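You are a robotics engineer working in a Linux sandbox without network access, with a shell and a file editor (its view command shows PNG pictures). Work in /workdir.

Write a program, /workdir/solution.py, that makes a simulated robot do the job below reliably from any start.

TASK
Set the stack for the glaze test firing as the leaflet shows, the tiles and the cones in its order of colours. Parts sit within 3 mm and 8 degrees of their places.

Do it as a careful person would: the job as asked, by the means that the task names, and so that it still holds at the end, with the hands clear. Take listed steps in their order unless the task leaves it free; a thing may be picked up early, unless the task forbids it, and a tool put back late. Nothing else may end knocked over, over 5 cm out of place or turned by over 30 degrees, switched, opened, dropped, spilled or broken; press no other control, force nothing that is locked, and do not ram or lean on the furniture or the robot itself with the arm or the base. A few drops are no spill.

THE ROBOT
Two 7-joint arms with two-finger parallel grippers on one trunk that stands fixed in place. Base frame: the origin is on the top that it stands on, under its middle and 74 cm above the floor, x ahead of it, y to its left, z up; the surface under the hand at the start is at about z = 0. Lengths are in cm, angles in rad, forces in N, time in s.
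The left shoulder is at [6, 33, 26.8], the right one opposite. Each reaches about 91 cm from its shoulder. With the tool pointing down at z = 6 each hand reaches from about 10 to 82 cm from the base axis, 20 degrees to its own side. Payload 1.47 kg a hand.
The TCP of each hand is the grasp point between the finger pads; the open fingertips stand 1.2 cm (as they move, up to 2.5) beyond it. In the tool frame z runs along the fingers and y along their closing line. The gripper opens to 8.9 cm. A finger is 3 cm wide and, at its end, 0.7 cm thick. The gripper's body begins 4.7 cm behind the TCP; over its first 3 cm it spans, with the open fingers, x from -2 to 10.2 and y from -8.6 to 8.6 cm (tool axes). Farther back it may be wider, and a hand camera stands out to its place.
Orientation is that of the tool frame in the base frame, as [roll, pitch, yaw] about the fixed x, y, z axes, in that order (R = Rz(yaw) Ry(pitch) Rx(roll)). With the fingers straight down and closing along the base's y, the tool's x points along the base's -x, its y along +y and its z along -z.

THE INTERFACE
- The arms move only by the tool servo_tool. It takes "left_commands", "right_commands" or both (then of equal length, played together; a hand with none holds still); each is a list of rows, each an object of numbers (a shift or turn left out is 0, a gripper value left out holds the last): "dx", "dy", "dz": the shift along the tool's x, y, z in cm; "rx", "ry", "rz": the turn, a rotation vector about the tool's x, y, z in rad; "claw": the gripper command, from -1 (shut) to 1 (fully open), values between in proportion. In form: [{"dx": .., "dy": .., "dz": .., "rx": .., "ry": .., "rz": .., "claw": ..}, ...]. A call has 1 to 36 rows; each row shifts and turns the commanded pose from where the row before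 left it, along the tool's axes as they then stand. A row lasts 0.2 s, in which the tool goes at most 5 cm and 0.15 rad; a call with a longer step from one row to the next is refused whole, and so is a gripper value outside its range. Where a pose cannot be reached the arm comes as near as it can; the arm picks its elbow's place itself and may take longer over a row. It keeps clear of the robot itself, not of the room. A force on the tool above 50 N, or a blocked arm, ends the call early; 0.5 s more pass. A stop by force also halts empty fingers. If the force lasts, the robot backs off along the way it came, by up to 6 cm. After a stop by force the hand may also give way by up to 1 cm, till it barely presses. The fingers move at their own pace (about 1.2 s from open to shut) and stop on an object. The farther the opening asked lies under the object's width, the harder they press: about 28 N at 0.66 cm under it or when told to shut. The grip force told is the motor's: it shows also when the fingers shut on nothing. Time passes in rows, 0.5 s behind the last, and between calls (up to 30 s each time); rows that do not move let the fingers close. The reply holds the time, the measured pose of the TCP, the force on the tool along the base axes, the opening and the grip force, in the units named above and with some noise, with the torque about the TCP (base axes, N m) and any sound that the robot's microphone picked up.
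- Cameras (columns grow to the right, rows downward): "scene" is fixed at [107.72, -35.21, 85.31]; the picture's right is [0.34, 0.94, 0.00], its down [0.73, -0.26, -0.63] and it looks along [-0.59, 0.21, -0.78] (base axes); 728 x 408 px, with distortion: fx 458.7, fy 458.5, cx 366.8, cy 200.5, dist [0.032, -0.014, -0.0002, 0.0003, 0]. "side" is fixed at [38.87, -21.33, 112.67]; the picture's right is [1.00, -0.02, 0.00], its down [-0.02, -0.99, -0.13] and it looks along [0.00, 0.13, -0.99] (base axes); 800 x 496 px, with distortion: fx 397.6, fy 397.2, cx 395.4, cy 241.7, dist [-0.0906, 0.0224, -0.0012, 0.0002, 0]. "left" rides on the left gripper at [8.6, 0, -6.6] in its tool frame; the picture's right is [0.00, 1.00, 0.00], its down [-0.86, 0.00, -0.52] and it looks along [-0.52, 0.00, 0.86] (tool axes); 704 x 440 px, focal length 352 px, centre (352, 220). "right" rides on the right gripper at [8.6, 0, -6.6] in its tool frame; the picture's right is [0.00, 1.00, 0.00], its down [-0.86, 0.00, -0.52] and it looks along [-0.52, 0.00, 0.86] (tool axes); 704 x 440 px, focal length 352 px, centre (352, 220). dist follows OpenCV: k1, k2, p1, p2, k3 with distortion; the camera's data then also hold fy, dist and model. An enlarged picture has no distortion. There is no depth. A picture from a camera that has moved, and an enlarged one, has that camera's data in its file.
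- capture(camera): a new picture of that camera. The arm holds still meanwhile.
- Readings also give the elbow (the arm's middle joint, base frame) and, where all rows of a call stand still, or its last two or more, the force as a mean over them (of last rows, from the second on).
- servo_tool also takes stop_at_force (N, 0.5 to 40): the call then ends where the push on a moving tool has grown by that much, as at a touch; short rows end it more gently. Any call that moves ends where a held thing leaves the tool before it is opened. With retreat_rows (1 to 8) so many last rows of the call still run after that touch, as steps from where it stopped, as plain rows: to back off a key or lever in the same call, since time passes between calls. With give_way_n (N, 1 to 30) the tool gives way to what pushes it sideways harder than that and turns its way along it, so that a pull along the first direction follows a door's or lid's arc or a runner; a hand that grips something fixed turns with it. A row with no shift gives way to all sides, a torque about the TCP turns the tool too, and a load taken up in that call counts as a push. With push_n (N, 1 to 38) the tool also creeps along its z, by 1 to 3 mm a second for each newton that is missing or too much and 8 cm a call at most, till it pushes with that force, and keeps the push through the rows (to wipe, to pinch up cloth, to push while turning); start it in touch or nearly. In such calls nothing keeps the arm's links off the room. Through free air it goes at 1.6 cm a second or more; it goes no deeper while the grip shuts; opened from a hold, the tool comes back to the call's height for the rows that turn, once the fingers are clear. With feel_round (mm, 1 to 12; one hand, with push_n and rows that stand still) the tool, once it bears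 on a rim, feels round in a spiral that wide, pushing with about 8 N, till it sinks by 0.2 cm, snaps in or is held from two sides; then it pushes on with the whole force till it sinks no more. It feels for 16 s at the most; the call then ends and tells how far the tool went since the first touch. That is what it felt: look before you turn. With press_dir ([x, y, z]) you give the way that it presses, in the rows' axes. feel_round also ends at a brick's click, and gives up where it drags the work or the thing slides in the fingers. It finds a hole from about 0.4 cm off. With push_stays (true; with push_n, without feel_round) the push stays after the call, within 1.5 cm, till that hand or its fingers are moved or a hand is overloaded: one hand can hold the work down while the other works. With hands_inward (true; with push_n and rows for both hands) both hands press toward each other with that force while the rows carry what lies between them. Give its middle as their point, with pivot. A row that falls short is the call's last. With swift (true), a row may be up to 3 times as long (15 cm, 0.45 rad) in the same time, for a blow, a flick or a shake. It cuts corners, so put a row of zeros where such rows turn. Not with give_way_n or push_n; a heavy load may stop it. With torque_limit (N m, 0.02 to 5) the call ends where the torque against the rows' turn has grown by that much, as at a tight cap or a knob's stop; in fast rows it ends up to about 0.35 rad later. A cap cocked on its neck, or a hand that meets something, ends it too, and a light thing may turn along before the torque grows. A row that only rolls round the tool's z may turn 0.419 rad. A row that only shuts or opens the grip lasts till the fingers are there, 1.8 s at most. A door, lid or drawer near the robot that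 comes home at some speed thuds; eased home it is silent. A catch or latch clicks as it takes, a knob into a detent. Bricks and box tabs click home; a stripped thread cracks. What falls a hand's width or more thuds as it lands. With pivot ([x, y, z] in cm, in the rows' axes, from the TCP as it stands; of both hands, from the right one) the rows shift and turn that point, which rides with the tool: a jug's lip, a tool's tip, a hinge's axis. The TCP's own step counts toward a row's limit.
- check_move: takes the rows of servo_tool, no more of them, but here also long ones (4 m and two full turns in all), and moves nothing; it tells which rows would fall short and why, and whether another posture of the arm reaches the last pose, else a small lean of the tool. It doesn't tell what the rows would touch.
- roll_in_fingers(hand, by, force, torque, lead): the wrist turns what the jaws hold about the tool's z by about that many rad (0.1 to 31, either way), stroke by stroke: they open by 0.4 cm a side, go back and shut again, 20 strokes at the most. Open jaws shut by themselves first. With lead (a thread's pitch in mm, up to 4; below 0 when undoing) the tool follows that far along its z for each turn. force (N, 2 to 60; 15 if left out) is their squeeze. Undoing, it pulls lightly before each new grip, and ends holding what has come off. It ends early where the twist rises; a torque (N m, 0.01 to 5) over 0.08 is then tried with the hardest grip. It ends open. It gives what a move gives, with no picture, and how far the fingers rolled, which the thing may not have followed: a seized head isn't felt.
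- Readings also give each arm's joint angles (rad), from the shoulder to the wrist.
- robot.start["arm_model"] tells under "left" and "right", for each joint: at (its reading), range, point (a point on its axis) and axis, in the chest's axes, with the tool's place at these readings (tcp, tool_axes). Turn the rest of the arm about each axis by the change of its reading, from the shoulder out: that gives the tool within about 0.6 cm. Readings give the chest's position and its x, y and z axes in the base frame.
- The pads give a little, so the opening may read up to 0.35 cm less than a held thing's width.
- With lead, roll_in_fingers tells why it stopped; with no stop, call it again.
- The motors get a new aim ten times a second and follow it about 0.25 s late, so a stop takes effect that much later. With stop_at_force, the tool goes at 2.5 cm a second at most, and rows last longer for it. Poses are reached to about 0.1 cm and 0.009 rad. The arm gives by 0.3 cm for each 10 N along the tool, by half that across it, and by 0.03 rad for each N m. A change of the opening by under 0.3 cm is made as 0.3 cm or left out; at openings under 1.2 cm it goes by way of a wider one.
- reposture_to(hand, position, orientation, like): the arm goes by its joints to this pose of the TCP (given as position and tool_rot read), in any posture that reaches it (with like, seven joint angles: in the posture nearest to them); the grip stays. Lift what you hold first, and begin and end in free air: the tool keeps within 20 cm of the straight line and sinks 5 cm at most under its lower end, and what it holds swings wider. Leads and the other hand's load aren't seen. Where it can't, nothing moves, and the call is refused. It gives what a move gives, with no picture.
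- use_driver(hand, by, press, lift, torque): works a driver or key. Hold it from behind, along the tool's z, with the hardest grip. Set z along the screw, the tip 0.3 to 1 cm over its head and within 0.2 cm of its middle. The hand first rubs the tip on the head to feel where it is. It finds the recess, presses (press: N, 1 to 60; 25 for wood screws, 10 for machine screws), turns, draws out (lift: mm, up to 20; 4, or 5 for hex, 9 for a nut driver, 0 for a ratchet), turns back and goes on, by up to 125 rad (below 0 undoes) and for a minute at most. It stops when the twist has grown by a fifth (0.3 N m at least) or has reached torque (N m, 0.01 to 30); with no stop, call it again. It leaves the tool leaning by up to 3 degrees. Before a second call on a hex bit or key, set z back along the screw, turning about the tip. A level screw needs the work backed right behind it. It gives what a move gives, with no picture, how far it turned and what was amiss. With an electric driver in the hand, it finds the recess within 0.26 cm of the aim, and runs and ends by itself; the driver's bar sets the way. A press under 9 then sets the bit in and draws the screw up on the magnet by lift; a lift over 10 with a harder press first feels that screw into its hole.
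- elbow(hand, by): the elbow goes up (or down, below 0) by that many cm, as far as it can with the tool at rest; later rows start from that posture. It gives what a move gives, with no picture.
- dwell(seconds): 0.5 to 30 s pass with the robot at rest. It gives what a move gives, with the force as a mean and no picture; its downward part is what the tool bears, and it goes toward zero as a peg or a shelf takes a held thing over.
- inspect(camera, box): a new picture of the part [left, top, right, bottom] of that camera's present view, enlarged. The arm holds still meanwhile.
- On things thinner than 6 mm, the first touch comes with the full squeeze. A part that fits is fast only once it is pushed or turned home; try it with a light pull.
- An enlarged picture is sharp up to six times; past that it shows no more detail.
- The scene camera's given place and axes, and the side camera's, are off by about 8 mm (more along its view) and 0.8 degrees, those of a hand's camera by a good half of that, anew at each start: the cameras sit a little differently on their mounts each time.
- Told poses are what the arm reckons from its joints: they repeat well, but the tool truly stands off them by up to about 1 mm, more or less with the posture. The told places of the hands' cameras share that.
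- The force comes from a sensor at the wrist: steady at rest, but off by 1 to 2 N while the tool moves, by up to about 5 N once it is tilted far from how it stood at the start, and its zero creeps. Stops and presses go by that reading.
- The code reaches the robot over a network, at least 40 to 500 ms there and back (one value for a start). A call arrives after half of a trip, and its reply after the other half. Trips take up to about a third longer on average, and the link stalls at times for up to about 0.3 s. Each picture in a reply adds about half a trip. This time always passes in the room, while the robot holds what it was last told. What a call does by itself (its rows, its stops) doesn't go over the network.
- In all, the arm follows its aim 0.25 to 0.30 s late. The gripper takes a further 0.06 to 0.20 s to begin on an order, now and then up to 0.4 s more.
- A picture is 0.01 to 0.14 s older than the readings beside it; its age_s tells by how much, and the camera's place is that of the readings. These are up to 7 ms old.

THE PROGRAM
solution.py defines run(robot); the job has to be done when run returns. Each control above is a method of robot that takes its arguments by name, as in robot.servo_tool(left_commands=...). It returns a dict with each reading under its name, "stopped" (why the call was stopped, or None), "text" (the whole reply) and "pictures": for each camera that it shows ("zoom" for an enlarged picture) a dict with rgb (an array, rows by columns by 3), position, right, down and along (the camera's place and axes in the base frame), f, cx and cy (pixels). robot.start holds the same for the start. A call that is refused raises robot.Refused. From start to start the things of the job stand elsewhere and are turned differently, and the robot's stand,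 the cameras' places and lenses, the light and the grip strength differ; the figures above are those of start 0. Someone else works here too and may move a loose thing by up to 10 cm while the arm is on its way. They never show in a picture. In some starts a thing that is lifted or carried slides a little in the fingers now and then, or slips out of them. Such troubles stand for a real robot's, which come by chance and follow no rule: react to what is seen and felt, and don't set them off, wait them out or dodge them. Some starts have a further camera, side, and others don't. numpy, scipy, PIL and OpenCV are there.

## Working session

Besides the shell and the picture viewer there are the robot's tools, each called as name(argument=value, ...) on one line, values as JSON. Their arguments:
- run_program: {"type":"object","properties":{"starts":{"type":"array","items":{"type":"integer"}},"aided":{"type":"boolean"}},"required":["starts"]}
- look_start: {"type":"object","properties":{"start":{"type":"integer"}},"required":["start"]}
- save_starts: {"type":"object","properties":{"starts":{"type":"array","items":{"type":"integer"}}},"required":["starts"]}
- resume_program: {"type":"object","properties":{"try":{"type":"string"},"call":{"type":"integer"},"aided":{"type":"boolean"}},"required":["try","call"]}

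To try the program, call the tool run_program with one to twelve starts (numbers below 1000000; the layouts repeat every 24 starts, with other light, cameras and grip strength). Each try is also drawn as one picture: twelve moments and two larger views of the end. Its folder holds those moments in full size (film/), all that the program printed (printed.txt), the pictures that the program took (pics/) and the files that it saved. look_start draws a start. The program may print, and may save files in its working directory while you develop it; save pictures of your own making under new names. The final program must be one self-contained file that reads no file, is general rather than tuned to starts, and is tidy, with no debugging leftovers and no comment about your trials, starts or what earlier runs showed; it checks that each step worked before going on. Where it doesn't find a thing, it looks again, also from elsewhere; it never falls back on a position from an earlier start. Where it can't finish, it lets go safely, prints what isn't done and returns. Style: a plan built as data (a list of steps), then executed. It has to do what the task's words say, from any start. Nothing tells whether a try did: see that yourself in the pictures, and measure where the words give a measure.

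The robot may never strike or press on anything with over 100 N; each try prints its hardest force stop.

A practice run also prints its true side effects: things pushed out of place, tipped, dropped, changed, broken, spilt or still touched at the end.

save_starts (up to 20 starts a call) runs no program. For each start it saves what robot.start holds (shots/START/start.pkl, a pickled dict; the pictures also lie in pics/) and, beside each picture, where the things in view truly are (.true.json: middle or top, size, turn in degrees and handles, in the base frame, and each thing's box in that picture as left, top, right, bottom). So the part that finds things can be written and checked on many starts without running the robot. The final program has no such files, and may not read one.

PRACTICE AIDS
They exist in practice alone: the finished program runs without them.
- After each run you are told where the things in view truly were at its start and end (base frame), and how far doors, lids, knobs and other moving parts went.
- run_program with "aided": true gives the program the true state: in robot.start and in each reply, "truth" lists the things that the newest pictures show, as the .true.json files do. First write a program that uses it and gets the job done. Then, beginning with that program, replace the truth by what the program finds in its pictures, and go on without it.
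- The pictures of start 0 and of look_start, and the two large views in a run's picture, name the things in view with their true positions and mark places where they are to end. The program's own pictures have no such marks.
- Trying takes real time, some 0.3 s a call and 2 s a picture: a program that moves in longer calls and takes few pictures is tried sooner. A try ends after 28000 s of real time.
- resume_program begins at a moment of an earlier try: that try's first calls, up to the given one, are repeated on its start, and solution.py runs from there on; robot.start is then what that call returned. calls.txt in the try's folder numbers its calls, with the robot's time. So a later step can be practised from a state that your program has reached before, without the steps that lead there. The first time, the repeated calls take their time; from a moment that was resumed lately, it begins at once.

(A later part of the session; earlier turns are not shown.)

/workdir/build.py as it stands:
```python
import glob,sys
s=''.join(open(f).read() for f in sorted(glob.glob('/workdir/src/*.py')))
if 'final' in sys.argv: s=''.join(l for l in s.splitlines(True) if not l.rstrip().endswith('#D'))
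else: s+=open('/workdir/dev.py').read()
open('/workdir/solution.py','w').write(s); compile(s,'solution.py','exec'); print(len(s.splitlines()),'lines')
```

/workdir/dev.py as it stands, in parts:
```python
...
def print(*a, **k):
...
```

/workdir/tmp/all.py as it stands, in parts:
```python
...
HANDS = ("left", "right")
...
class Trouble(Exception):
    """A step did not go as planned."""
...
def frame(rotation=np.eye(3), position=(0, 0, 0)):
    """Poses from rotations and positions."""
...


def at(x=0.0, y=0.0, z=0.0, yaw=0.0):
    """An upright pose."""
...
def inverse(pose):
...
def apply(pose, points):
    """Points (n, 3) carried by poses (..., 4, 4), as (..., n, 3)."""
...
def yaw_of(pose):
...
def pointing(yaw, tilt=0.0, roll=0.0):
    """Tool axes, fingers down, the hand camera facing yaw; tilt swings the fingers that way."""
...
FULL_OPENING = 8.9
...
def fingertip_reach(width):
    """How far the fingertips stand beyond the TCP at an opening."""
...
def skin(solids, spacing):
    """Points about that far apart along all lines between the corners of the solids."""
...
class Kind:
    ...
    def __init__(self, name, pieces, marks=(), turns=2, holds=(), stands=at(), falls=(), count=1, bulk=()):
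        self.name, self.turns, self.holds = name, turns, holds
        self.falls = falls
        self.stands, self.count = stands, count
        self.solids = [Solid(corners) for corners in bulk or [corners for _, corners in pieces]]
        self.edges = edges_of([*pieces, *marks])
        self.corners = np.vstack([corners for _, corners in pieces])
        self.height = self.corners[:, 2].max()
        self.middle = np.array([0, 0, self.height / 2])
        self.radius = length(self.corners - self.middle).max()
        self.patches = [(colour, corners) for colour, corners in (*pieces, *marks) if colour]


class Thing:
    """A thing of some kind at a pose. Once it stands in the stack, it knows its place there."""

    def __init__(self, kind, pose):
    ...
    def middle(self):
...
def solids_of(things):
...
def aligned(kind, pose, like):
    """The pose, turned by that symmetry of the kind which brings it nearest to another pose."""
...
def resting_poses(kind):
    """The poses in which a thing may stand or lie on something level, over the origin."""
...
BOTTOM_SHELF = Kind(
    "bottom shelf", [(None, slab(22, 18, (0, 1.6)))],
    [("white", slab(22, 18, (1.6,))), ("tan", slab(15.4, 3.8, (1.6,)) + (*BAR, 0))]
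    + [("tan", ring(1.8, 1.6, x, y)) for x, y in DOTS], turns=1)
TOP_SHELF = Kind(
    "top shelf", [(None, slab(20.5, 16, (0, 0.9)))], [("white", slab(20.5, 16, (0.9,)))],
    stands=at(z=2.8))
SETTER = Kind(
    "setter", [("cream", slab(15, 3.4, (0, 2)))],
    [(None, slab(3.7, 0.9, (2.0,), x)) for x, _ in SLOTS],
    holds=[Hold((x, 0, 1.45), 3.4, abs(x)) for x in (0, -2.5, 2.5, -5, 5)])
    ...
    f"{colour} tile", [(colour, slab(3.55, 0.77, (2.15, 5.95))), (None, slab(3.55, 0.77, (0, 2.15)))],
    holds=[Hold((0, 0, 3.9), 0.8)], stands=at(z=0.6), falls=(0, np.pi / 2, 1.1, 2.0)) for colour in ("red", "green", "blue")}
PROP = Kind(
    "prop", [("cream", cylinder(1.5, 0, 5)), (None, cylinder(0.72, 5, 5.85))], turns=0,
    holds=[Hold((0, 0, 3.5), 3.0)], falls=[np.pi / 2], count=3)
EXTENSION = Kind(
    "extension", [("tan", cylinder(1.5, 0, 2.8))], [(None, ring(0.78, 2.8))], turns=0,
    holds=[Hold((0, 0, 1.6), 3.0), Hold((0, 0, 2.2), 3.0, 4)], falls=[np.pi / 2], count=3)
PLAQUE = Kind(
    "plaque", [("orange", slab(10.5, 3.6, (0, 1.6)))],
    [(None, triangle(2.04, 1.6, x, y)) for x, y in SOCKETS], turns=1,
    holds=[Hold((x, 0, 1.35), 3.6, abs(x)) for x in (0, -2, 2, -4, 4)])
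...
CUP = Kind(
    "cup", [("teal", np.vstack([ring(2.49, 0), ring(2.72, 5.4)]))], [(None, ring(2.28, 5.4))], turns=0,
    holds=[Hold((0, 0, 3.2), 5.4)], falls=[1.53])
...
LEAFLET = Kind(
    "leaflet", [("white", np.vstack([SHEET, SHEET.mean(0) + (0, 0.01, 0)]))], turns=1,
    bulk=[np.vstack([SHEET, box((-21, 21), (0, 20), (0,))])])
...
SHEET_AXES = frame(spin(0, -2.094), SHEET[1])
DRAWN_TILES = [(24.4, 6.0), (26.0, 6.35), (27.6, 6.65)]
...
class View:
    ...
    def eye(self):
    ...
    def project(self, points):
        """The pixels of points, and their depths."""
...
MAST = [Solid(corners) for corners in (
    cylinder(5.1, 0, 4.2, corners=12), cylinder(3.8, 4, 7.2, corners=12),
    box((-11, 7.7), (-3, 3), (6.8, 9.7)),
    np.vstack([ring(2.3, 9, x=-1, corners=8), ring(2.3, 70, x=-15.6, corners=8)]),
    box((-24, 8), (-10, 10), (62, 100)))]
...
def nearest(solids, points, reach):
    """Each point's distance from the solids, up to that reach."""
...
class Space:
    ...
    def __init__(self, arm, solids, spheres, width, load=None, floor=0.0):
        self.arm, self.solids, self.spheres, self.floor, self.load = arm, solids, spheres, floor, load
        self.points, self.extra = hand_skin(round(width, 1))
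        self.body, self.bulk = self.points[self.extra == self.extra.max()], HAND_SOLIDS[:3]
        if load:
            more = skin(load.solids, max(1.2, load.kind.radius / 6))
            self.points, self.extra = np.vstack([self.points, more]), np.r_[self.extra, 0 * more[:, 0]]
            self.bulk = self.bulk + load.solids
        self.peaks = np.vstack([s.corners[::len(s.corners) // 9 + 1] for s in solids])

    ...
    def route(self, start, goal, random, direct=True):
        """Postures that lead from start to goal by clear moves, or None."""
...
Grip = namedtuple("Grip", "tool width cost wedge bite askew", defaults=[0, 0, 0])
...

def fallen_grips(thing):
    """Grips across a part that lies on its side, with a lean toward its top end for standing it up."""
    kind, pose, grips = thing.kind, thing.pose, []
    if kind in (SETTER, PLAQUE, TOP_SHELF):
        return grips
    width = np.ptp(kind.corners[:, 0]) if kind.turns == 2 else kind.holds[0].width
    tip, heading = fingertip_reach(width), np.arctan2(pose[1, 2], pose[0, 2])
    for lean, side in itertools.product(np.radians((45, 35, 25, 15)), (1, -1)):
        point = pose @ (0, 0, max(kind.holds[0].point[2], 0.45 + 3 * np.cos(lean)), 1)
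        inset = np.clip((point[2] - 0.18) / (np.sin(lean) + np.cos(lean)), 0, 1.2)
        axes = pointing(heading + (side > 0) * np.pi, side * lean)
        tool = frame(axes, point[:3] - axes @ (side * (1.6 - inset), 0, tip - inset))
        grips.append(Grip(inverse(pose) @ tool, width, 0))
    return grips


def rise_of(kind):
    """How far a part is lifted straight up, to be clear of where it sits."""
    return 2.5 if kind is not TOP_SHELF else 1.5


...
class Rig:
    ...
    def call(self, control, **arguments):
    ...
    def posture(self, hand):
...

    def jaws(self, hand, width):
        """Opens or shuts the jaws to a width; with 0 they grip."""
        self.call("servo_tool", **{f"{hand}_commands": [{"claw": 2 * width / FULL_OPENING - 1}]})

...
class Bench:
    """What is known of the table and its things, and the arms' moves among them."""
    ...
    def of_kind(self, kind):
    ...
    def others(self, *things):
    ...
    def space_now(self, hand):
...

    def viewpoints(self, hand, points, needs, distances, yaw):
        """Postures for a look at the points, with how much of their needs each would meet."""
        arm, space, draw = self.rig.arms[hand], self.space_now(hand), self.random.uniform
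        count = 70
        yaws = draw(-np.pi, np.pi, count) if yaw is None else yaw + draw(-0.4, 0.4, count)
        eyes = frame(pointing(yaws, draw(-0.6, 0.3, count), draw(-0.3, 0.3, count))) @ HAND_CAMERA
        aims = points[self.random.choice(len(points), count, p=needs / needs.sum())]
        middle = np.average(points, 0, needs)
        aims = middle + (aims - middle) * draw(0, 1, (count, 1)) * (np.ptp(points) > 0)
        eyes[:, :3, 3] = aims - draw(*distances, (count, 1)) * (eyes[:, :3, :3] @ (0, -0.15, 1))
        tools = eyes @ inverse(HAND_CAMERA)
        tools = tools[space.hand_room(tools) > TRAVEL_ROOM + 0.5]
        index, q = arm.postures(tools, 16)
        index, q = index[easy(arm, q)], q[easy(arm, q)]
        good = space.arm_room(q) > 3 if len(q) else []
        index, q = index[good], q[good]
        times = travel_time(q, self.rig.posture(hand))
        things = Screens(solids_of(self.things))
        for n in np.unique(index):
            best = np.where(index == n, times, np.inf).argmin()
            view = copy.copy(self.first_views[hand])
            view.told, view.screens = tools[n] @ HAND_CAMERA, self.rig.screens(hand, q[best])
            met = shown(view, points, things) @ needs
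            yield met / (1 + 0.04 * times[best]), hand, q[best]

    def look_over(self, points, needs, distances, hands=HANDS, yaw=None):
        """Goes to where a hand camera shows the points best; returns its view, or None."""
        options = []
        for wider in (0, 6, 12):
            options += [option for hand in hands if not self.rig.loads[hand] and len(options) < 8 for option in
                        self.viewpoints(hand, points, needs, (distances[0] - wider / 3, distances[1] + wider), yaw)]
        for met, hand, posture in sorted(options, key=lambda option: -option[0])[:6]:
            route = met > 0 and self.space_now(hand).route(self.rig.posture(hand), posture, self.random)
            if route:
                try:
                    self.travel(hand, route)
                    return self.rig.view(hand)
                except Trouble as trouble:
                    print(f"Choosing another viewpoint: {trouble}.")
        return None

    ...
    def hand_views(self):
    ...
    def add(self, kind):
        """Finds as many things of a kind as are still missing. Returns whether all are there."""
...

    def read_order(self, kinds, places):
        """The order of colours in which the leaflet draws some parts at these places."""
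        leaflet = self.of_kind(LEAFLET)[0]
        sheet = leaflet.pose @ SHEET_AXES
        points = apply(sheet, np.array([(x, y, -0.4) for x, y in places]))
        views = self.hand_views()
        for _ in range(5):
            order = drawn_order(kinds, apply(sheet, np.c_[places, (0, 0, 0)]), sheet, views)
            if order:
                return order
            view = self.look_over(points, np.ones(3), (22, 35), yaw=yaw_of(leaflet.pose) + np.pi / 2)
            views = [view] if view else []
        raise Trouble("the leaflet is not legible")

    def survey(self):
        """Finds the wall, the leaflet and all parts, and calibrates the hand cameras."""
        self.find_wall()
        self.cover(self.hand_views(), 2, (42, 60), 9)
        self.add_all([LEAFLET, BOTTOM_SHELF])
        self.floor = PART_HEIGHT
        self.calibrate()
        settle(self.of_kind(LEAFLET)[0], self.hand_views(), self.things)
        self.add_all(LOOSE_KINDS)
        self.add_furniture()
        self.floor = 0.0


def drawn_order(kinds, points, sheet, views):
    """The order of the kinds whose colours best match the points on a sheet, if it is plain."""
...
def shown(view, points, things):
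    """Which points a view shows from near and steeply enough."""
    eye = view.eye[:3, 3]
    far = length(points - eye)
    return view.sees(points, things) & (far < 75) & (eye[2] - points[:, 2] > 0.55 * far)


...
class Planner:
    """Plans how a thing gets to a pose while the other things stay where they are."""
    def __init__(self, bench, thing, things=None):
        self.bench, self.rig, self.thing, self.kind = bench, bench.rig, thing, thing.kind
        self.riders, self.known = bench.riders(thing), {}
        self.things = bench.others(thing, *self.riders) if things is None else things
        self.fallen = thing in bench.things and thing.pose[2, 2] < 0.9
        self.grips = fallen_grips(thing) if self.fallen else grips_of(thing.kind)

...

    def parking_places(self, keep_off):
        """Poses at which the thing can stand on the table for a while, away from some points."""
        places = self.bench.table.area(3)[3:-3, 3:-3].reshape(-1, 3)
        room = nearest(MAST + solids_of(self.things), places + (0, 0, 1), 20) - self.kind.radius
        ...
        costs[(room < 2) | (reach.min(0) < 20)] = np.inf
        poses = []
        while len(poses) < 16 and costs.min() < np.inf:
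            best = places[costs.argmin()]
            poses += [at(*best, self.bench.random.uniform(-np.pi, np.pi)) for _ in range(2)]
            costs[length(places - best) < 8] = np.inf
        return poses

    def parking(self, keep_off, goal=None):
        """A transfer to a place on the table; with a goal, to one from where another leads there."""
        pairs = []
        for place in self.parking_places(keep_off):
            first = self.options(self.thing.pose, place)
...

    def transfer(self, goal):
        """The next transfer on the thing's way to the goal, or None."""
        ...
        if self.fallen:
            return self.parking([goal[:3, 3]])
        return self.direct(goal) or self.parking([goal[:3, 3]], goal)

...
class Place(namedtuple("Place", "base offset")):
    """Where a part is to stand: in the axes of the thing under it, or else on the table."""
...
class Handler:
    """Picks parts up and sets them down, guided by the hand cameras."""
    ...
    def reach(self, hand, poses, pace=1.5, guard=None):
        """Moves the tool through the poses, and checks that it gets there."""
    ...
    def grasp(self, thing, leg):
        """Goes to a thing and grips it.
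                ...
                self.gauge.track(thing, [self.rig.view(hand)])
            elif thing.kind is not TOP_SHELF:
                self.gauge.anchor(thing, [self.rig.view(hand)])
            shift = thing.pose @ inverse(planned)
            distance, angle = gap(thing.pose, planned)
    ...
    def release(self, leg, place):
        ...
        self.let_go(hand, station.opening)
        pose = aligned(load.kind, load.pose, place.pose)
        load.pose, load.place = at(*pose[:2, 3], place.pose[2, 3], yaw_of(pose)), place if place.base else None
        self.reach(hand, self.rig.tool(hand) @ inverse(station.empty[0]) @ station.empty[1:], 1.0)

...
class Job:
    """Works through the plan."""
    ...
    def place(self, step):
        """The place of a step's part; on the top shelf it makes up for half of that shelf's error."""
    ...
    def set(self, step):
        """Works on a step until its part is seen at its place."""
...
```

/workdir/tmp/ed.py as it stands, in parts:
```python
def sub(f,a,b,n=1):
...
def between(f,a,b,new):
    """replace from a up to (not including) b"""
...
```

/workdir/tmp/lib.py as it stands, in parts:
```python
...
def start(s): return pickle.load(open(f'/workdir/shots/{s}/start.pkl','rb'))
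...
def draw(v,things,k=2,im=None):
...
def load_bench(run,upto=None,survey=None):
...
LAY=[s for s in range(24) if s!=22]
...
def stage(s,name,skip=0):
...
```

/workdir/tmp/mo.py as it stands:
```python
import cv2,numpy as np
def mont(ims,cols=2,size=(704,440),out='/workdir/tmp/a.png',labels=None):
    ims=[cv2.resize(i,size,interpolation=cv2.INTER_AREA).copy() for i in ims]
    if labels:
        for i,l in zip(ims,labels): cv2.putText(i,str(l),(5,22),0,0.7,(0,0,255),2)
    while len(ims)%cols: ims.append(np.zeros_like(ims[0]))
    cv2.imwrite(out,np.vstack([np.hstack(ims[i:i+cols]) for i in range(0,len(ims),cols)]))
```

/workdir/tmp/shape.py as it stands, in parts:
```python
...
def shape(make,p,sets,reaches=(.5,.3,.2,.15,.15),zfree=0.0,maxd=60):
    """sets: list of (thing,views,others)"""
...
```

```bash
cd /workdir && ls runs/*/pics/*zoom* | head -3; cat $(ls runs/*/pics/*zoom*.json | grep -v true | head -1); echo; grep -h inspect runs/00*/calls.txt | head -3; sed -n 1,134p src/45_fit.py
```

```text
runs/003_start18/pics/001_zoom.json
runs/003_start18/pics/001_zoom.png
runs/003_start18/pics/002_zoom.json
{"position": [109.1, -54.46, 76.89], "right": [0.7105, 0.7037, 0.0], "down": [0.485, -0.4897, -0.7246], "along": [-0.5099, 0.5148, -0.6892], "f": 919.5, "cx": 104.2, "cy": 341.1, "age_s": 0.09}
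1 0.1 s inspect
2 0.2 s inspect
3 0.4 s inspect
# ------------------------------------------------------------ finding and measuring things

def edges_in_view(view, kind, pose, screens, outline_only=False):
    """The edge points of a thing that a view shows: their numbers, their places, their
    outward normals in the picture, and the share of the outline that they make up."""
    edges, eye = kind.edges, view.eye
    local = (inverse(pose) @ eye)[:3, 3]
    facing = (edges.faces[..., :3] @ local + edges.faces[..., 3] > 0).sum(1)
    if outline_only:
        index = np.flatnonzero((facing == 1) & (edges.colours != ""))
        index = index[::len(index) // 90 + 1]
    else:
        sharp = np.sum(edges.faces[:, 0, :3] * edges.faces[:, 1, :3], axis=1) < 0.6
        index = np.flatnonzero((facing == 1) | (facing == 2) & sharp)
    whole = len(index)
    for solid in kind.solids:
        index = index[~solid.hides(local, edges.points[index], -0.02)]
    index = index[view.sees(apply(pose, edges.points[index]), screens)]
    across = np.cross(edges.points[index] - local, edges.lines[index])
    across *= np.sign(np.sum(across * (local - edges.middles[index]), axis=1))[:, None]
    normals = across @ pose[:3, :3].T @ eye[:3, :2]
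    normals /= length(normals)[:, None] + 1e-9
    colours = np.where(facing[index] == 1, edges.colours[index], "")
    return index, apply(pose, edges.points[index]), normals, colours, len(index) / max(whole, 1)


def match(kind, pose, shifts, views, screens, slack):
    """How well the colours in the views agree with the pose after each shift; 1 at best."""
    total, weight = np.zeros(len(shifts)), 0.15
    for view in views:
        index, points, normals, colours, share = edges_in_view(view, kind, pose, screens, True)
        if len(index) < 6:
            continue
        inward = apply(pose, kind.edges.middles[index]) - points
        pixels, depth = view.project(points + shifts[:, None])
        outer = pixels + normals * np.maximum(2.5, slack * view.focal[0] / depth.clip(2))[..., None]
        depths = np.minimum(np.where(index % 2, 1.5, 4) * slack / length(inward), 0.5)
        inner = view.project(points + inward * depths[:, None] + shifts[:, None])[0]
        agreement = np.zeros(depth.shape)
        for colour in set(colours):
            own = colours == colour
            agreement[:, own] = view.chance(colour, inner[:, own]) - view.chance(colour, outer[:, own])
        total += share * agreement.mean(1)
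        weight += share
    return total / weight


def trace(view, pixels, normals, colours, reach):
    """How far along each normal the nearest strong edge lies (pixels), and how clear it is."""
    step = max(0.5, reach / 10)
    offsets = np.arange(-int(reach / step) - 5, int(reach / step) + 6) * step
    line = pixels[:, None] + offsets[:, None] * normals[:, None]
    aside = normals[:, None, ::-1] * (-1.3, 1.3)
    rgb = pick(view.rgb, np.stack([line - aside, line, line + aside])).mean(0)
    contrast = rgb @ np.array([(0.33, 0.34, 0.33), (1.2, -1.2, 0), (0, 1, -1)]).T
    slope = length(gaussian_filter1d(contrast, max(1.0, 0.9 / step), axis=1, order=1)) / step
    merit = np.sqrt(slope) * np.exp(-(offsets / reach) ** 2 / 2)
    for colour in set(colours) - {""}:
        own = colours == colour
        chance = view.chance(colour, line[own])
        merit[own] *= 0.4 + (np.roll(chance, 5, axis=1) - np.roll(chance, -5, axis=1)).clip(0)
    peak = (slope > np.roll(slope, 1, axis=1)) & (slope >= np.roll(slope, -1, axis=1))
    merit *= peak & (np.abs(offsets) <= reach)
    best, rows = merit.argmax(1).clip(1, len(offsets) - 2), np.arange(len(pixels))
    before, top, after = (slope[rows, best + k] for k in (-1, 0, 1))
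    finer = (after - before) / (2 * (2 * top - before - after).clip(1e-6))
    clear = ((top * max(1, step) - 1.2) / 3).clip(0, 1) * (merit[rows, best] > 0)
    return offsets[best] + step * finer.clip(-0.5, 0.5), clear


def freedom(spreads, about=np.eye(4)):
    """The twists by which a pose may be off, from six spreads along and about some axes."""
    axes, point = about[:3, :3], about[:3, 3]
    return np.block([[axes, np.cross(point, axes.T).T], [np.zeros((3, 3)), axes]]) * spreads


def stands_round(thing):
    """Whether a turn about the upright leaves a thing the same."""
    return not thing.kind.turns and abs(thing.pose[2, 2]) > 0.9


def on_table(thing, shift, turn, height=0.0):
    """The freedom of a thing that lies on something level."""
    spreads = (shift, shift, height, 0, 0, 0 if stands_round(thing) else turn)
    return freedom(spreads, inverse(thing.pose) @ at(*thing.middle))


def fit(things, views, others, freedoms, reaches=(0.6, 0.3, 0.15)):
    """Moves the things, views and cameras in freedoms until the edges meet those seen.

    Returns for each thing the share of its visible edge points that were met, and their count.
    """
    slots = {block: slice(6 * n, 6 * n + 6) for n, block in enumerate(freedoms)}
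    state, support = np.zeros(6 * len(slots)), {}
    for reach in reaches:
        rows, misses, weights, scales, owners = [np.zeros((0, len(state)))], [[]], [[]], [[]], []
        for thing in things:
            rest = [other for other in dict.fromkeys([*things, *others]) if other is not thing]
            alike = [other for other in rest if (thing.kind, other.kind) == (TOP_SHELF, BOTTOM_SHELF)]
            screens = Screens(solids_of(rest), backdrops=solids_of(alike))
            for view in views:
                index, points, normals, colours, _ = edges_in_view(view, thing.kind, thing.pose, screens)
                if len(index) < 3:
                    continue
                pixels, depth = view.project(points)
                size = depth / view.focal[0]
                miss, clear = trace(view, pixels, normals, colours, max(2.5, reach / np.median(size)))
                local = apply(inverse(view.eye), points)
                pull = np.c_[normals, -np.sum(normals * local[:, :2], axis=1) / depth]
                own = pull @ view.eye[:3, :3].T @ thing.pose[:3, :3]
                by_view = -np.c_[pull, np.cross(local, pull)]
                row = np.zeros((len(index), len(state)))
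                for block, slope in ((thing, np.c_[own, np.cross(thing.kind.edges.points[index], own)]),
                                     (view, by_view), (view.camera, by_view)):
                    if block in slots:
                        row[:, slots[block]] = slope @ freedoms[block]
                rows.append(row)
                misses.append(miss * size)
                weights.append(clear * np.where((colours == "") & (reach > 0.35), 0.2, 1))
                scales.append(np.hypot(0.025, 0.6 * size))
                owners += [thing] * len(index)
        rows, misses, weights, scales = map(np.concatenate, (rows, misses, weights, scales))
        step = np.zeros(len(state))
        for blur in reach * np.array([1, 0.5, 0.25, 0.1, 0.1]):
            trust = weights / (1 + (misses - rows @ step) ** 2 / (scales ** 2 + blur ** 2)) ** 2
            weighted = rows.T * trust / (2 * scales) ** 2
            step = np.linalg.solve(weighted @ rows + np.eye(len(state)), weighted @ misses - state)
        state += step
        for block, slot in slots.items():
            block.pose = block.pose @ twist(freedoms[block] @ step[slot])
        met = weights * np.exp(-((misses - rows @ step) / scales) ** 2 / 4)
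        for thing in things:
            own = np.array([owner is thing for owner in owners], bool)
            support[thing] = Support(met[own].sum() / (own.sum() + 3), own.sum())
```

```bash
cd /workdir/tmp && cat ed.py t45.py; sed -n 1,60p ../src/20_arm.py | grep -n "def \|^[A-Z_]* =" ; grep -n "def pointing" -A8 ../src/*.py; grep -n "def yaw_of" -A3 ../src/*.py; grep -n "def hand_skin" -B32 -A14 ../src/20_arm.py
```

```text
def sub(f,a,b,n=1):
    f='/workdir/src/'+[x for x in __import__('os').listdir('/workdir/src') if x.startswith(f)][0]
    s=open(f).read(); assert s.count(a)==n,(f,a[:60],s.count(a)); open(f,'w').write(s.replace(a,b))
def between(f,a,b,new):
    """replace from a up to (not including) b"""
    f='/workdir/src/'+[x for x in __import__('os').listdir('/workdir/src') if x.startswith(f)][0]
    s=open(f).read(); assert s.count(a)==1,(a,s.count(a)); i=s.index(a); j=s.index(b,i+1) if b else len(s); open(f,'w').write(s[:i]+new+s[j:])
from lib import *
b=layout(3)
for kind in (PROP,EXTENSION,TILES['red'],CONES['pink'],CUP):
    th=b.of_kind(kind)[0]; old=th.pose; st=[p for p in resting_poses(kind) if abs(p[2,2])<.1][0]
    spot=Planner(b,th).parking_places([b.of_kind(BOTTOM_SHELF)[0].middle])[0][:3,3]; row=[]
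    for yaw in np.arange(6)*1.05:
        th.pose=at(*spot,yaw)@st; t0=time.time(); p=Planner(b,th); tr=p.transfer(b.of_kind(BOTTOM_SHELF)[0].pose)
        if tr:
            T=tr.leg.station.empty[0]; low=min(apply(T,s.corners)[:,2].min() for s in finger_solids(round(tr.leg.station.grip.width,1)))
            row.append('%.0f/%.0fdeg/%.2f/%.0fs'%(tr.leg.station.cost,np.degrees(np.arccos(-T[2,2])),low,time.time()-t0))
        else: row.append('--')
    print(kind.name,*row); th.pose=old
3:FULL_OPENING = 8.9
6:ARM_SPHERES = [
15:HAND_CAMERA = frame(spin(1, -0.543) @ spin(2, np.pi / 2), (8.6, 0, -6.6))
18:def fingertip_reach(width):
24:def finger_solids(width):
39:HAND_SOLIDS = [Solid(corners) for corners in (
47:def skin(solids, spacing):
../src/10_geometry.py:73:def pointing(yaw, tilt=0.0, roll=0.0):
../src/10_geometry.py-74-    """Tool axes, fingers down, the hand camera facing yaw; tilt swings the fingers that way."""
../src/10_geometry.py-75-    return spin(2, yaw) @ spin(1, -np.asarray(tilt)) @ spin(0, roll) @ np.diag([-1.0, 1, -1])
../src/10_geometry.py-76-
../src/10_geometry.py-77-
../src/10_geometry.py-78-def ring(radius, z, x=0.0, y=0.0, corners=32, start=0.0):
../src/10_geometry.py-79-    angles = start + np.arange(corners) * 2 * np.pi / corners
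../src/10_geometry.py-80-    return np.c_[x + radius * np.cos(angles), y + radius * np.sin(angles), np.full(corners, z)]
../src/10_geometry.py-81-
../src/10_geometry.py:47:def yaw_of(pose):
../src/10_geometry.py-48-    return np.arctan2(pose[1, 0], pose[0, 0])
../src/10_geometry.py-49-
../src/10_geometry.py-50-
30-                   box((-1.6, 1.6), (inner, inner + 1.3), (tip - 1.0, tip - 4.1))]),
31-        box((-1.6, 1.6), (inner + 0.5, inner + 2.0), (tip - 3.8, -4.8)),
32-        np.vstack([box((-0.7, 0.7), (inner + 1.5,), (tip - 4.0,)),
33-                   box((-0.7, 0.7), (elbow_y,), (elbow_z + 0.3, elbow_z - 0.5)),
34-                   box((-0.7, 0.7), (4.5,), (-5.0, elbow_z - 2.0))]),
35-    ]
36-    return [Solid(shape * (1, side, 1)) for shape in shapes for side in (1, -1)]
37-
38-
39-HAND_SOLIDS = [Solid(corners) for corners in (
40-    np.vstack([slab(4.8, 9.8, (-4.8,)), slab(5.8, 10.4, (-9,)), slab(7.5, 8.8, (-15.6,))]),
41-    box((-5.8, -3.0), (-1.8, 1.8), (-8.2, -12.0)),
42-    np.vstack([box((7.5, 10.9), (-1.3, 1.3), (-6.6, -10.0)), box((3.0,), (-0.5, 0.5), (-12.8,))]),
43-    box((-1, 1), (-5.6, 5.6), (-15.6, -17.6)),
44-)]
45-
46-
47-def skin(solids, spacing):
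48-    """Points about that far apart along all lines between the corners of the solids."""
49-    points = []
50-    for solid in solids:
51-        lines = [np.linspace(a, b, int(length(b - a) / spacing) + 2)
52-                 for a, b in itertools.combinations(solid.corners, 2)]
53-        inner = np.vstack(lines)
54-        inner = inner[solid.distance(inner) > -0.05]
55-        inner = np.vstack([solid.corners, inner])
56-        first = np.unique(np.floor(inner / spacing), axis=0, return_index=True)[1]
57-        points.append(inner[np.union1d(first, np.arange(len(solid.corners)))])
58-    return np.vstack(points)
59-
60-
61-@functools.cache
62:def hand_skin(width):
63-    """Points that cover the gripper, and the room that each should have beyond a finger's."""
64-    fingers = finger_solids(width)
65-    parts = skin(fingers[:2], 1.0), skin(fingers[2:], 1.5), skin(HAND_SOLIDS, 2.4)
66-    return np.vstack(parts), np.repeat([0, 0.2, 0.4], [len(part) for part in parts])
67-
68-
69-class Arm:
70-    """Kinematics of one arm. Its joints turn about z, y, z, y, z, y, z when it is upright."""
71-
72-    def __init__(self, start, hand):
73-        model = start["arm_model"][hand]
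74-        chest = np.array(start["chest axes"]).T
75-        points = np.array(model["point"]) @ chest.T + start["chest position"]
76-        axes = np.array(model["axis"]) @ chest.T
```

```bash
cd /workdir/tmp && cat > e1_.py <<'E'
from ed import *
between('55','def fallen_grips','def rise_of','''def fallen_grips(thing):
    """Grips across and along a part that lies on its side. Those near its top end can stand it up."""
    kind, pose, grips = thing.kind, thing.pose, []
    across = np.ptp(kind.corners[:, 0]) if kind.turns == 2 else kind.holds[0].width
    styles = [(0, across, lean, max(kind.holds[0].point[2], 0.45 + 3 * np.cos(lean)), 0)
              for lean in np.radians((45, 35, 25, 15))]
    styles += [(turn, width, lean, kind.middle[2], 5 + 5 * abs(lean) + 5 * turn)
               for turn, width in ((0, across), (np.pi / 2, kind.height))
               for lean in np.radians((0, -20, 20, -40, 40))]
    for (turn, width, lean, height, cost), side in itertools.product(styles, (1, -1)):
        inset = min((-kind.corners[:, 1].min() - 0.18) / (abs(np.sin(lean)) + np.cos(lean)), 1.2)
        axes = pointing(np.arctan2(pose[1, 2], pose[0, 2]) + turn + (side > 0) * np.pi, side * lean)
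        pad = (np.sign(side * lean) * (1.6 - inset), 0, fingertip_reach(width) - inset)
        tool = frame(axes, (pose @ at(z=height))[:3, 3] - axes @ pad)
        grips += [Grip(inverse(pose) @ tool, width, cost)] * bool(height < kind.height + 0.15)
    return sorted(grips, key=lambda grip: grip.cost)


''')
sub('75','''        self.fallen = thing in bench.things and thing.pose[2, 2] < 0.9
''','''        self.fallen = thing in bench.things and thing.pose[2, 2] < 0.9 and bool(thing.kind.falls)
''')
sub('75','''    def parking_places(self, keep_off):
        """Poses at which the thing can stand on the table for a while, away from some points."""
''','''    def parking_places(self, keep_off, lying=False):
        """Poses at which the thing can stand or lie on the table for a while, away from some points."""
''')
sub('75','''        poses = []
        while len(poses)''','''        poses, rest = [], resting_poses(self.kind)[1] if lying else at()
        while len(poses)''')
sub('75','''self.bench.random.uniform(-np.pi, np.pi)) for _ in range(2)]''','''self.bench.random.uniform(-np.pi, np.pi)) @ rest for _ in range(2)]''')
sub('75','''    def parking(self, keep_off, goal=None):''','''    def parking(self, keep_off, goal=None, lying=False):''')
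sub('75','''self.parking_places(keep_off):''','''self.parking_places(keep_off, lying):''')
sub('75','''            return self.parking([goal[:3, 3]])
''','''            return self.parking([goal[:3, 3]]) or self.parking([goal[:3, 3]], lying=True)
''')
sub('30','falls=(0, np.pi / 2, 1.1, 2.0)','falls=(np.pi / 2, 0, 1.1, 2.0)')
sub('99','''        if thing.kind is not TOP_SHELF:
            places += [Place(None, pose) for pose in planner.parking_places([self.shelf.middle])]
''','''        for lying in (False, True)[:1 + bool(thing.kind.falls)] if thing.kind is not TOP_SHELF else ():
            places += [Place(None, pose) for pose in planner.parking_places([self.shelf.middle], lying)]
''')
sub('80','''        pose = aligned(load.kind, load.pose, place.pose)
        load.pose, load.place = at(*pose[:2, 3], place.pose[2, 3], yaw_of(pose)), place if place.base else None
''','''        pose, rest = aligned(load.kind, load.pose, place.pose), frame(place.pose[:3, :3])
        load.pose = at(*pose[:2, 3], place.pose[2, 3], yaw_of(pose @ inverse(rest))) @ rest
        load.place = place if place.base else None
''')
between('70','    def read_order','    def survey','''    def read_order(self, kinds, places):
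        """The order of colours in which the leaflet draws some parts at these places."""
        leaflet = self.of_kind(LEAFLET)[0]
        sheet = leaflet.pose @ SHEET_AXES
        points, views = apply(sheet, np.c_[places, (0, 0, 0)]), self.hand_views()
        for farthest in range(45, 80, 5):
            order = drawn_order(kinds, points, sheet, views)
            if order:
                return order
            view = self.look_over(points - 0.4 * sheet[:3, 2], np.ones(3), (28, farthest),
                                  yaw=yaw_of(leaflet.pose) + np.pi / 2)
            views = [self.rig.enlarged(view, points[1])] if view else []
        raise Trouble("the leaflet is not legible")

''')
sub('60','''    def jaws(self''','''    def enlarged(self, view, point):
        """A new view from where that one has just been taken, enlarged round a point."""
        name = next(name for name, camera in self.cameras.items() if camera is view.camera)
        size = np.array(view.rgb.shape[1::-1]) // 4
        corner = (view.project(point)[0] - size / 2).clip(0, 3 * size).astype(int)
        reply = self.call("inspect", camera=name, box=np.r_[corner, corner + size].tolist())
        return self.view(name, reply["pictures"]["zoom"])

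    def jaws(self''')
E
python e1_.py && cat > t47.py <<'E'
from lib import *
note=lambda *a:0
rng=np.random.default_rng(int(sys.argv[1]))
def trial(s,name,where,skip=0):
    b,th,goal,done=stage(s,name,skip); k=th.kind; B=b.of_kind(BOTTOM_SHELF)[0].pose; st=resting_poses(k)[1]; orig=th.pose
    for _ in range(300):
        if where=='shelf': P=B@at(rng.uniform(-10,10),rng.uniform(-8,8),10.3 if k.turns==3 or k is CUP else 1.6,rng.uniform(-3.2,3.2))@st
        else: P=at(*orig[:2,3]+rng.normal(0,3,2),0,rng.uniform(-3.2,3.2))@st
        th.pose=P
        pts=apply(P,skin(k.solids,.5))
        if nearest(solids_of(b.others(th))+MAST,pts+(0,0,.05),1).min()>0.02: break
    t0=time.time(); tr=Planner(b,th).transfer(goal)
    return ('U' if tr.goal[2,2]>.9 else 'L') if tr else '-',time.time()-t0
for name in sys.argv[2].split(','):
    for where in ('near','shelf'):
        R=[trial(int(rng.choice(LAY)),name,where) for _ in range(10)]
        print(name,where,''.join(r[0] for r in R),'%.0f'%np.mean([r[1] for r in R]),flush=True)
E
(timeout 560 python t47.py 1 "prop,green tile,cup" > o1.txt 2>&1 &) ; timeout 560 python t47.py 2 "extension,pink cone"; cat o1.txt
```

```text
extension near LL-UUUUUUU 25
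prop near LUUUUULUUU 36
```

```bash
cd /workdir/tmp && pkill -f t47.py; cat > t48.py <<'E'
from lib import *
import cProfile,pstats
note=lambda *a:0
b,th,goal,done=stage(18,'prop'); B=b.of_kind(BOTTOM_SHELF)[0].pose
th.pose=at(49.3,8.7,1.6,np.radians(-11))@resting_poses(PROP)[1]
for yaw in (-11,79):
  th.pose=at(49.3,8.9 if yaw<0 else 9.2,1.6,np.radians(yaw))@resting_poses(PROP)[1]
  pr=cProfile.Profile(); pr.enable(); tr=Planner(b,th).transfer(goal); pr.disable(); print(tr and (tr.goal[2,2],tr.leg.station.cost,tr.leg.station.grip.width))
pstats.Stats(pr).sort_stats('cumtime').print_stats(14)
E
python t48.py | cut -c1-130 | grep -v "^$"
```

```text
(6.123233995736766e-17, 9.661561873818393, 3.0)
(6.123233995736766e-17, 14.96346842877673, 3.0)
         72778527 function calls (72777991 primitive calls) in 77.978 seconds
   Ordered by: cumulative time
   List reduced from 273 to 14 due to restriction <14>
   ncalls  tottime  percall  cumtime  percall filename:lineno(function)
        1    0.000    0.000   77.978   77.978 /workdir/tmp/all.py:1905(transfer)
        2    0.000    0.000   77.978   38.989 /workdir/tmp/all.py:1889(parking)
       20    0.021    0.001   76.743    3.837 /workdir/tmp/all.py:1828(options)
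1660/1124    0.002    0.000   76.667    0.068 {built-in method builtins.all}
     2720    0.004    0.000   76.666    0.028 /workdir/tmp/all.py:1835(<genexpr>)
     1760    0.092    0.000   76.663    0.044 /workdir/tmp/all.py:1801(stations)
      536    0.181    0.000   76.561    0.143 /workdir/tmp/all.py:1205(stations)
     1610    0.008    0.000   62.660    0.039 /workdir/tmp/all.py:1796(space)
     1610    0.032    0.000   62.652    0.039 /workdir/tmp/all.py:1459(space)
     1610    0.247    0.000   59.663    0.037 /workdir/tmp/all.py:934(__init__)
      537    4.480    0.008   59.102    0.110 /workdir/tmp/all.py:199(skin)
  2174792    1.982    0.000   14.724    0.000 /workdir/tmp/all.py:88(length)
```

```bash
cd /workdir && ls runs/019_start18/pics | tail -4; python tmp/t38.py 019_start18 138 140 2>&1 | tail -2; cat tmp/t38.py
```

```text
165_right.json
165_right.png
167_right.json
167_right.png
from lib import *
run=sys.argv[1]; calls=list(map(int,sys.argv[2:]))
b=load_bench(run,max(calls)); _,vs=load_run(run,max(calls)); ims=[]
for (n,cam,_),v in zip(vs,b.views):
    if n in calls: ims+=[v.rgb[...,::-1],classes(v)]
mont(ims,2,(528,330))
```

```bash
cd /workdir/tmp && cat > e1_.py <<'E'
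from ed import *
sub('50','''            more = skin(load.solids, max(1.2, load.kind.radius / 6))
''','''            more = apply(load.pose, load.kind.skin)
''')
sub('30','''        self.patches = [(colour, corners) for colour, corners in (*pieces, *marks) if colour]
''','''        self.patches = [(colour, corners) for colour, corners in (*pieces, *marks) if colour]

    @functools.cached_property
    def skin(self):
        return skin(self.solids, max(1.2, self.radius / 6))
''')
E
python e1_.py; python t48.py | cut -c1-130 | grep -v "^$" | head -3
cat >> ../dev.py <<'E'


# ---- injected drops
DROP = 0.0
_fault = {"rng": None, "done": set(), "armed": None}
def _drop(rig, hand, what):
    load = rig.loads[hand]
    note("INJECT", what, load.kind.name, (rig.tool(hand) @ load.pose)[:3, 3].round(1))
    rig.jaws(hand, min(rig.width(hand) + 1.6, FULL_OPENING)); rig.call("dwell", seconds=0.5); rig.jaws(hand, 0)
    raise Trouble("the held thing left the tool (injected)")
_pick = Handler.pick
def pick(self, thing, leg):
    if _fault["rng"] is None: _fault["rng"] = np.random.default_rng(int(abs(self.rig.robot.start["left_position"][0]) * 1e3) + SALT)
    rng = _fault["rng"]; first = thing not in _fault["done"]; _fault["done"].add(thing)
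    if not first or rng.random() > DROP * WEIGHT.get(thing.kind.name.split()[-1], 1): return _pick(self, thing, leg)
    if rng.random() < TRAVEL:
        _pick(self, thing, leg); _fault["armed"] = rng.uniform(0.2, 1); return
    shift = self.grasp(thing, leg)
    if shift is None: return
    way = shift @ leg.station.loaded; high = rng.uniform(3, 8)
    path = [between(a, b, n / 5) for a, b in itertools.pairwise(way) for n in range(1, 6)]
    self.reach(leg.hand, [p for p in path if p[2, 3] < way[0][2, 3] + high] or path[:1], 0.8)
    _drop(self.rig, leg.hand, "lift")
Handler.pick = pick
_travel = Bench.travel
def travel(self, hand, route):
    if _fault["armed"] and self.rig.loads[hand]:
        path = np.array([self.rig.posture(hand), *route]); x = _fault["armed"] * len(route); _fault["armed"] = None; n = min(int(x), len(route) - 1)
        _travel(self, hand, [*route[:n], path[n] + (x - n) * (path[n + 1] - path[n])])
        _drop(self.rig, hand, "travel")
    return _travel(self, hand, route)
Bench.travel = travel
_do = Job.do
def do(self, step):
    try: _do(self, step)
    except (Stuck, Trouble) as e:
        if not DROP or getattr(step, "kind", None) in (SETTER, PROP, EXTENSION, TOP_SHELF, PLAQUE): raise
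        note("GIVEUP", step.name, e)
        for h in HANDS:
            if self.rig.loads[h]: raise
        if hasattr(step, "kind"): self.skip = getattr(self, "skip", []) + [step.name]
Job.do = do
_check = Job.check
Job.check = lambda self, c: _check(self, c._replace(steps=[s for s in c.steps if s.name not in getattr(self, "skip", [])]))
SALT, TRAVEL, WEIGHT = 0, 0.25, {"shelf": 0.3}
E
cd .. && sed -i 's/^DROP = .*/DROP = 0.5/' dev.py && python build.py && cd tmp && cat > t46.py <<'E'
from lib import *
for run,sv in (('019_start8','016_start8'),('019_start18',None),('018_start14',None),('019_start22',None)):
  b=load_bench(run,33,sv)
  lf=b.of_kind(LEAFLET)[0]; sheet=lf.pose@SHEET_AXES
  P=apply(sheet,np.array([(x,y,-.4) for x,y in DRAWN_TILES])); row=[]
  for far in (45,55,65,75):
    o=[x for h in HANDS for x in b.viewpoints(h,P,np.ones(3),(28,far),yaw_of(lf.pose)+np.pi/2) if x[0]>0]
    o=sorted(o,key=lambda x:-x[0])[:6]
    row.append((len(o),sum(bool(b.space_now(h).route(b.rig.posture(h),q,b.random)) for m,h,q in o)))
  print(run,row)
E
python t46.py
```

```text
(6.123233995736766e-17, 9.661561873818393, 3.0)
(6.123233995736766e-17, 14.96346842877673, 3.0)
         5474169 function calls (5473633 primitive calls) in 26.740 seconds
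2639 lines
019_start8 [(0, 0), (0, 0), (0, 0), (0, 0)]
019_start18 [(0, 0), (0, 0), (0, 0), (0, 0)]
018_start14 [(0, 0), (0, 0), (0, 0), (0, 0)]
019_start22 [(1, 1), (2, 2), (2, 2), (0, 0)]
```

```bash
cd /workdir/tmp && cat > e1_.py <<'E'
from ed import *
sub('70','''    def viewpoints(self, hand, points, needs, distances, yaw):
        """Postures for a look at the points, with how much of their needs each would meet."""
''','''    def viewpoints(self, hand, points, needs, distances, yaw, wider):
        """Postures for a look at the points, with how much of their needs each would meet.

        wider (0 to 1) also lets in nearer, farther and flatter looks.
        """
''')
sub('70','draw(-0.6, 0.3, count), draw','draw(-0.6, 0.3 + 0.7 * wider, count), draw')
sub('70','''        eyes[:, :3, 3] = aims - draw(*distances, (count, 1)) * (eyes[:, :3, :3] @ (0, -0.15, 1))
''','''        far = draw(distances[0] - 4 * wider, distances[1] + 12 * wider, (count, 1))
        eyes[:, :3, 3] = aims - far * (eyes[:, :3, :3] @ (0, -0.15, 1))
''')
sub('70','''            yield met / (1 + 0.04 * times[best]), hand, q[best]
''','''            if met:
                yield met / (1 + 0.04 * times[best]), hand, q[best]
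''')
sub('70','''        for wider in (0, 6, 12):
            options += [option for hand in hands if not self.rig.loads[hand] and len(options) < 8 for option in
                        self.viewpoints(hand, points, needs, (distances[0] - wider / 3, distances[1] + wider), yaw)]
        for met, hand, posture in sorted(options, key=lambda option: -option[0])[:6]:
            route = met > 0 and self.space_now(hand).route(self.rig.posture(hand), posture, self.random)
''','''        for wider in (0, 0.5, 1, 1):
            options += [option for hand in hands if not self.rig.loads[hand] and len(options) < 8
                        for option in self.viewpoints(hand, points, needs, distances, yaw, wider)]
        for _, hand, posture in sorted(options, key=lambda option: -option[0])[:8]:
            route = self.space_now(hand).route(self.rig.posture(hand), posture, self.random)
''')
sub('70','(eye[2] - points[:, 2] > 0.55 * far)','(eye[2] > 2 + 0.55 * far)')
sub('70','''        for farthest in range(45, 80, 5):
''','''        for _ in range(6):
''')
sub('70','(28, farthest)','(24, 42)')
E
python e1_.py; cat > t46.py <<'E'
from lib import *
for run,sv in (('019_start8','016_start8'),('019_start18',None),('018_start14',None),('019_start22',None)):
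  b=load_bench(run,33,sv)
  lf=b.of_kind(LEAFLET)[0]; sheet=lf.pose@SHEET_AXES
  P=apply(sheet,np.array([(x,y,-.4) for x,y in DRAWN_TILES])); row=[]
  for w in (0,.5,1,1):
    o=[x for h in HANDS for x in b.viewpoints(h,P,np.ones(3),(24,42),yaw_of(lf.pose)+np.pi/2,w)]
    o=sorted(o,key=lambda x:-x[0])[:6]
    row.append((len(o),sum(bool(b.space_now(h).route(b.rig.posture(h),q,b.random)) for m,h,q in o)))
  print(run,row)
E
python t46.py
```

```text
019_start8 [(0, 0), (5, 4), (6, 6), (6, 6)]
019_start18 [(0, 0), (6, 6), (6, 6), (6, 6)]
018_start14 [(0, 0), (6, 6), (6, 6), (6, 6)]
019_start22 [(1, 1), (6, 6), (6, 6), (6, 6)]
```

```bash
cd /workdir && python build.py
```

```text
2644 lines
```

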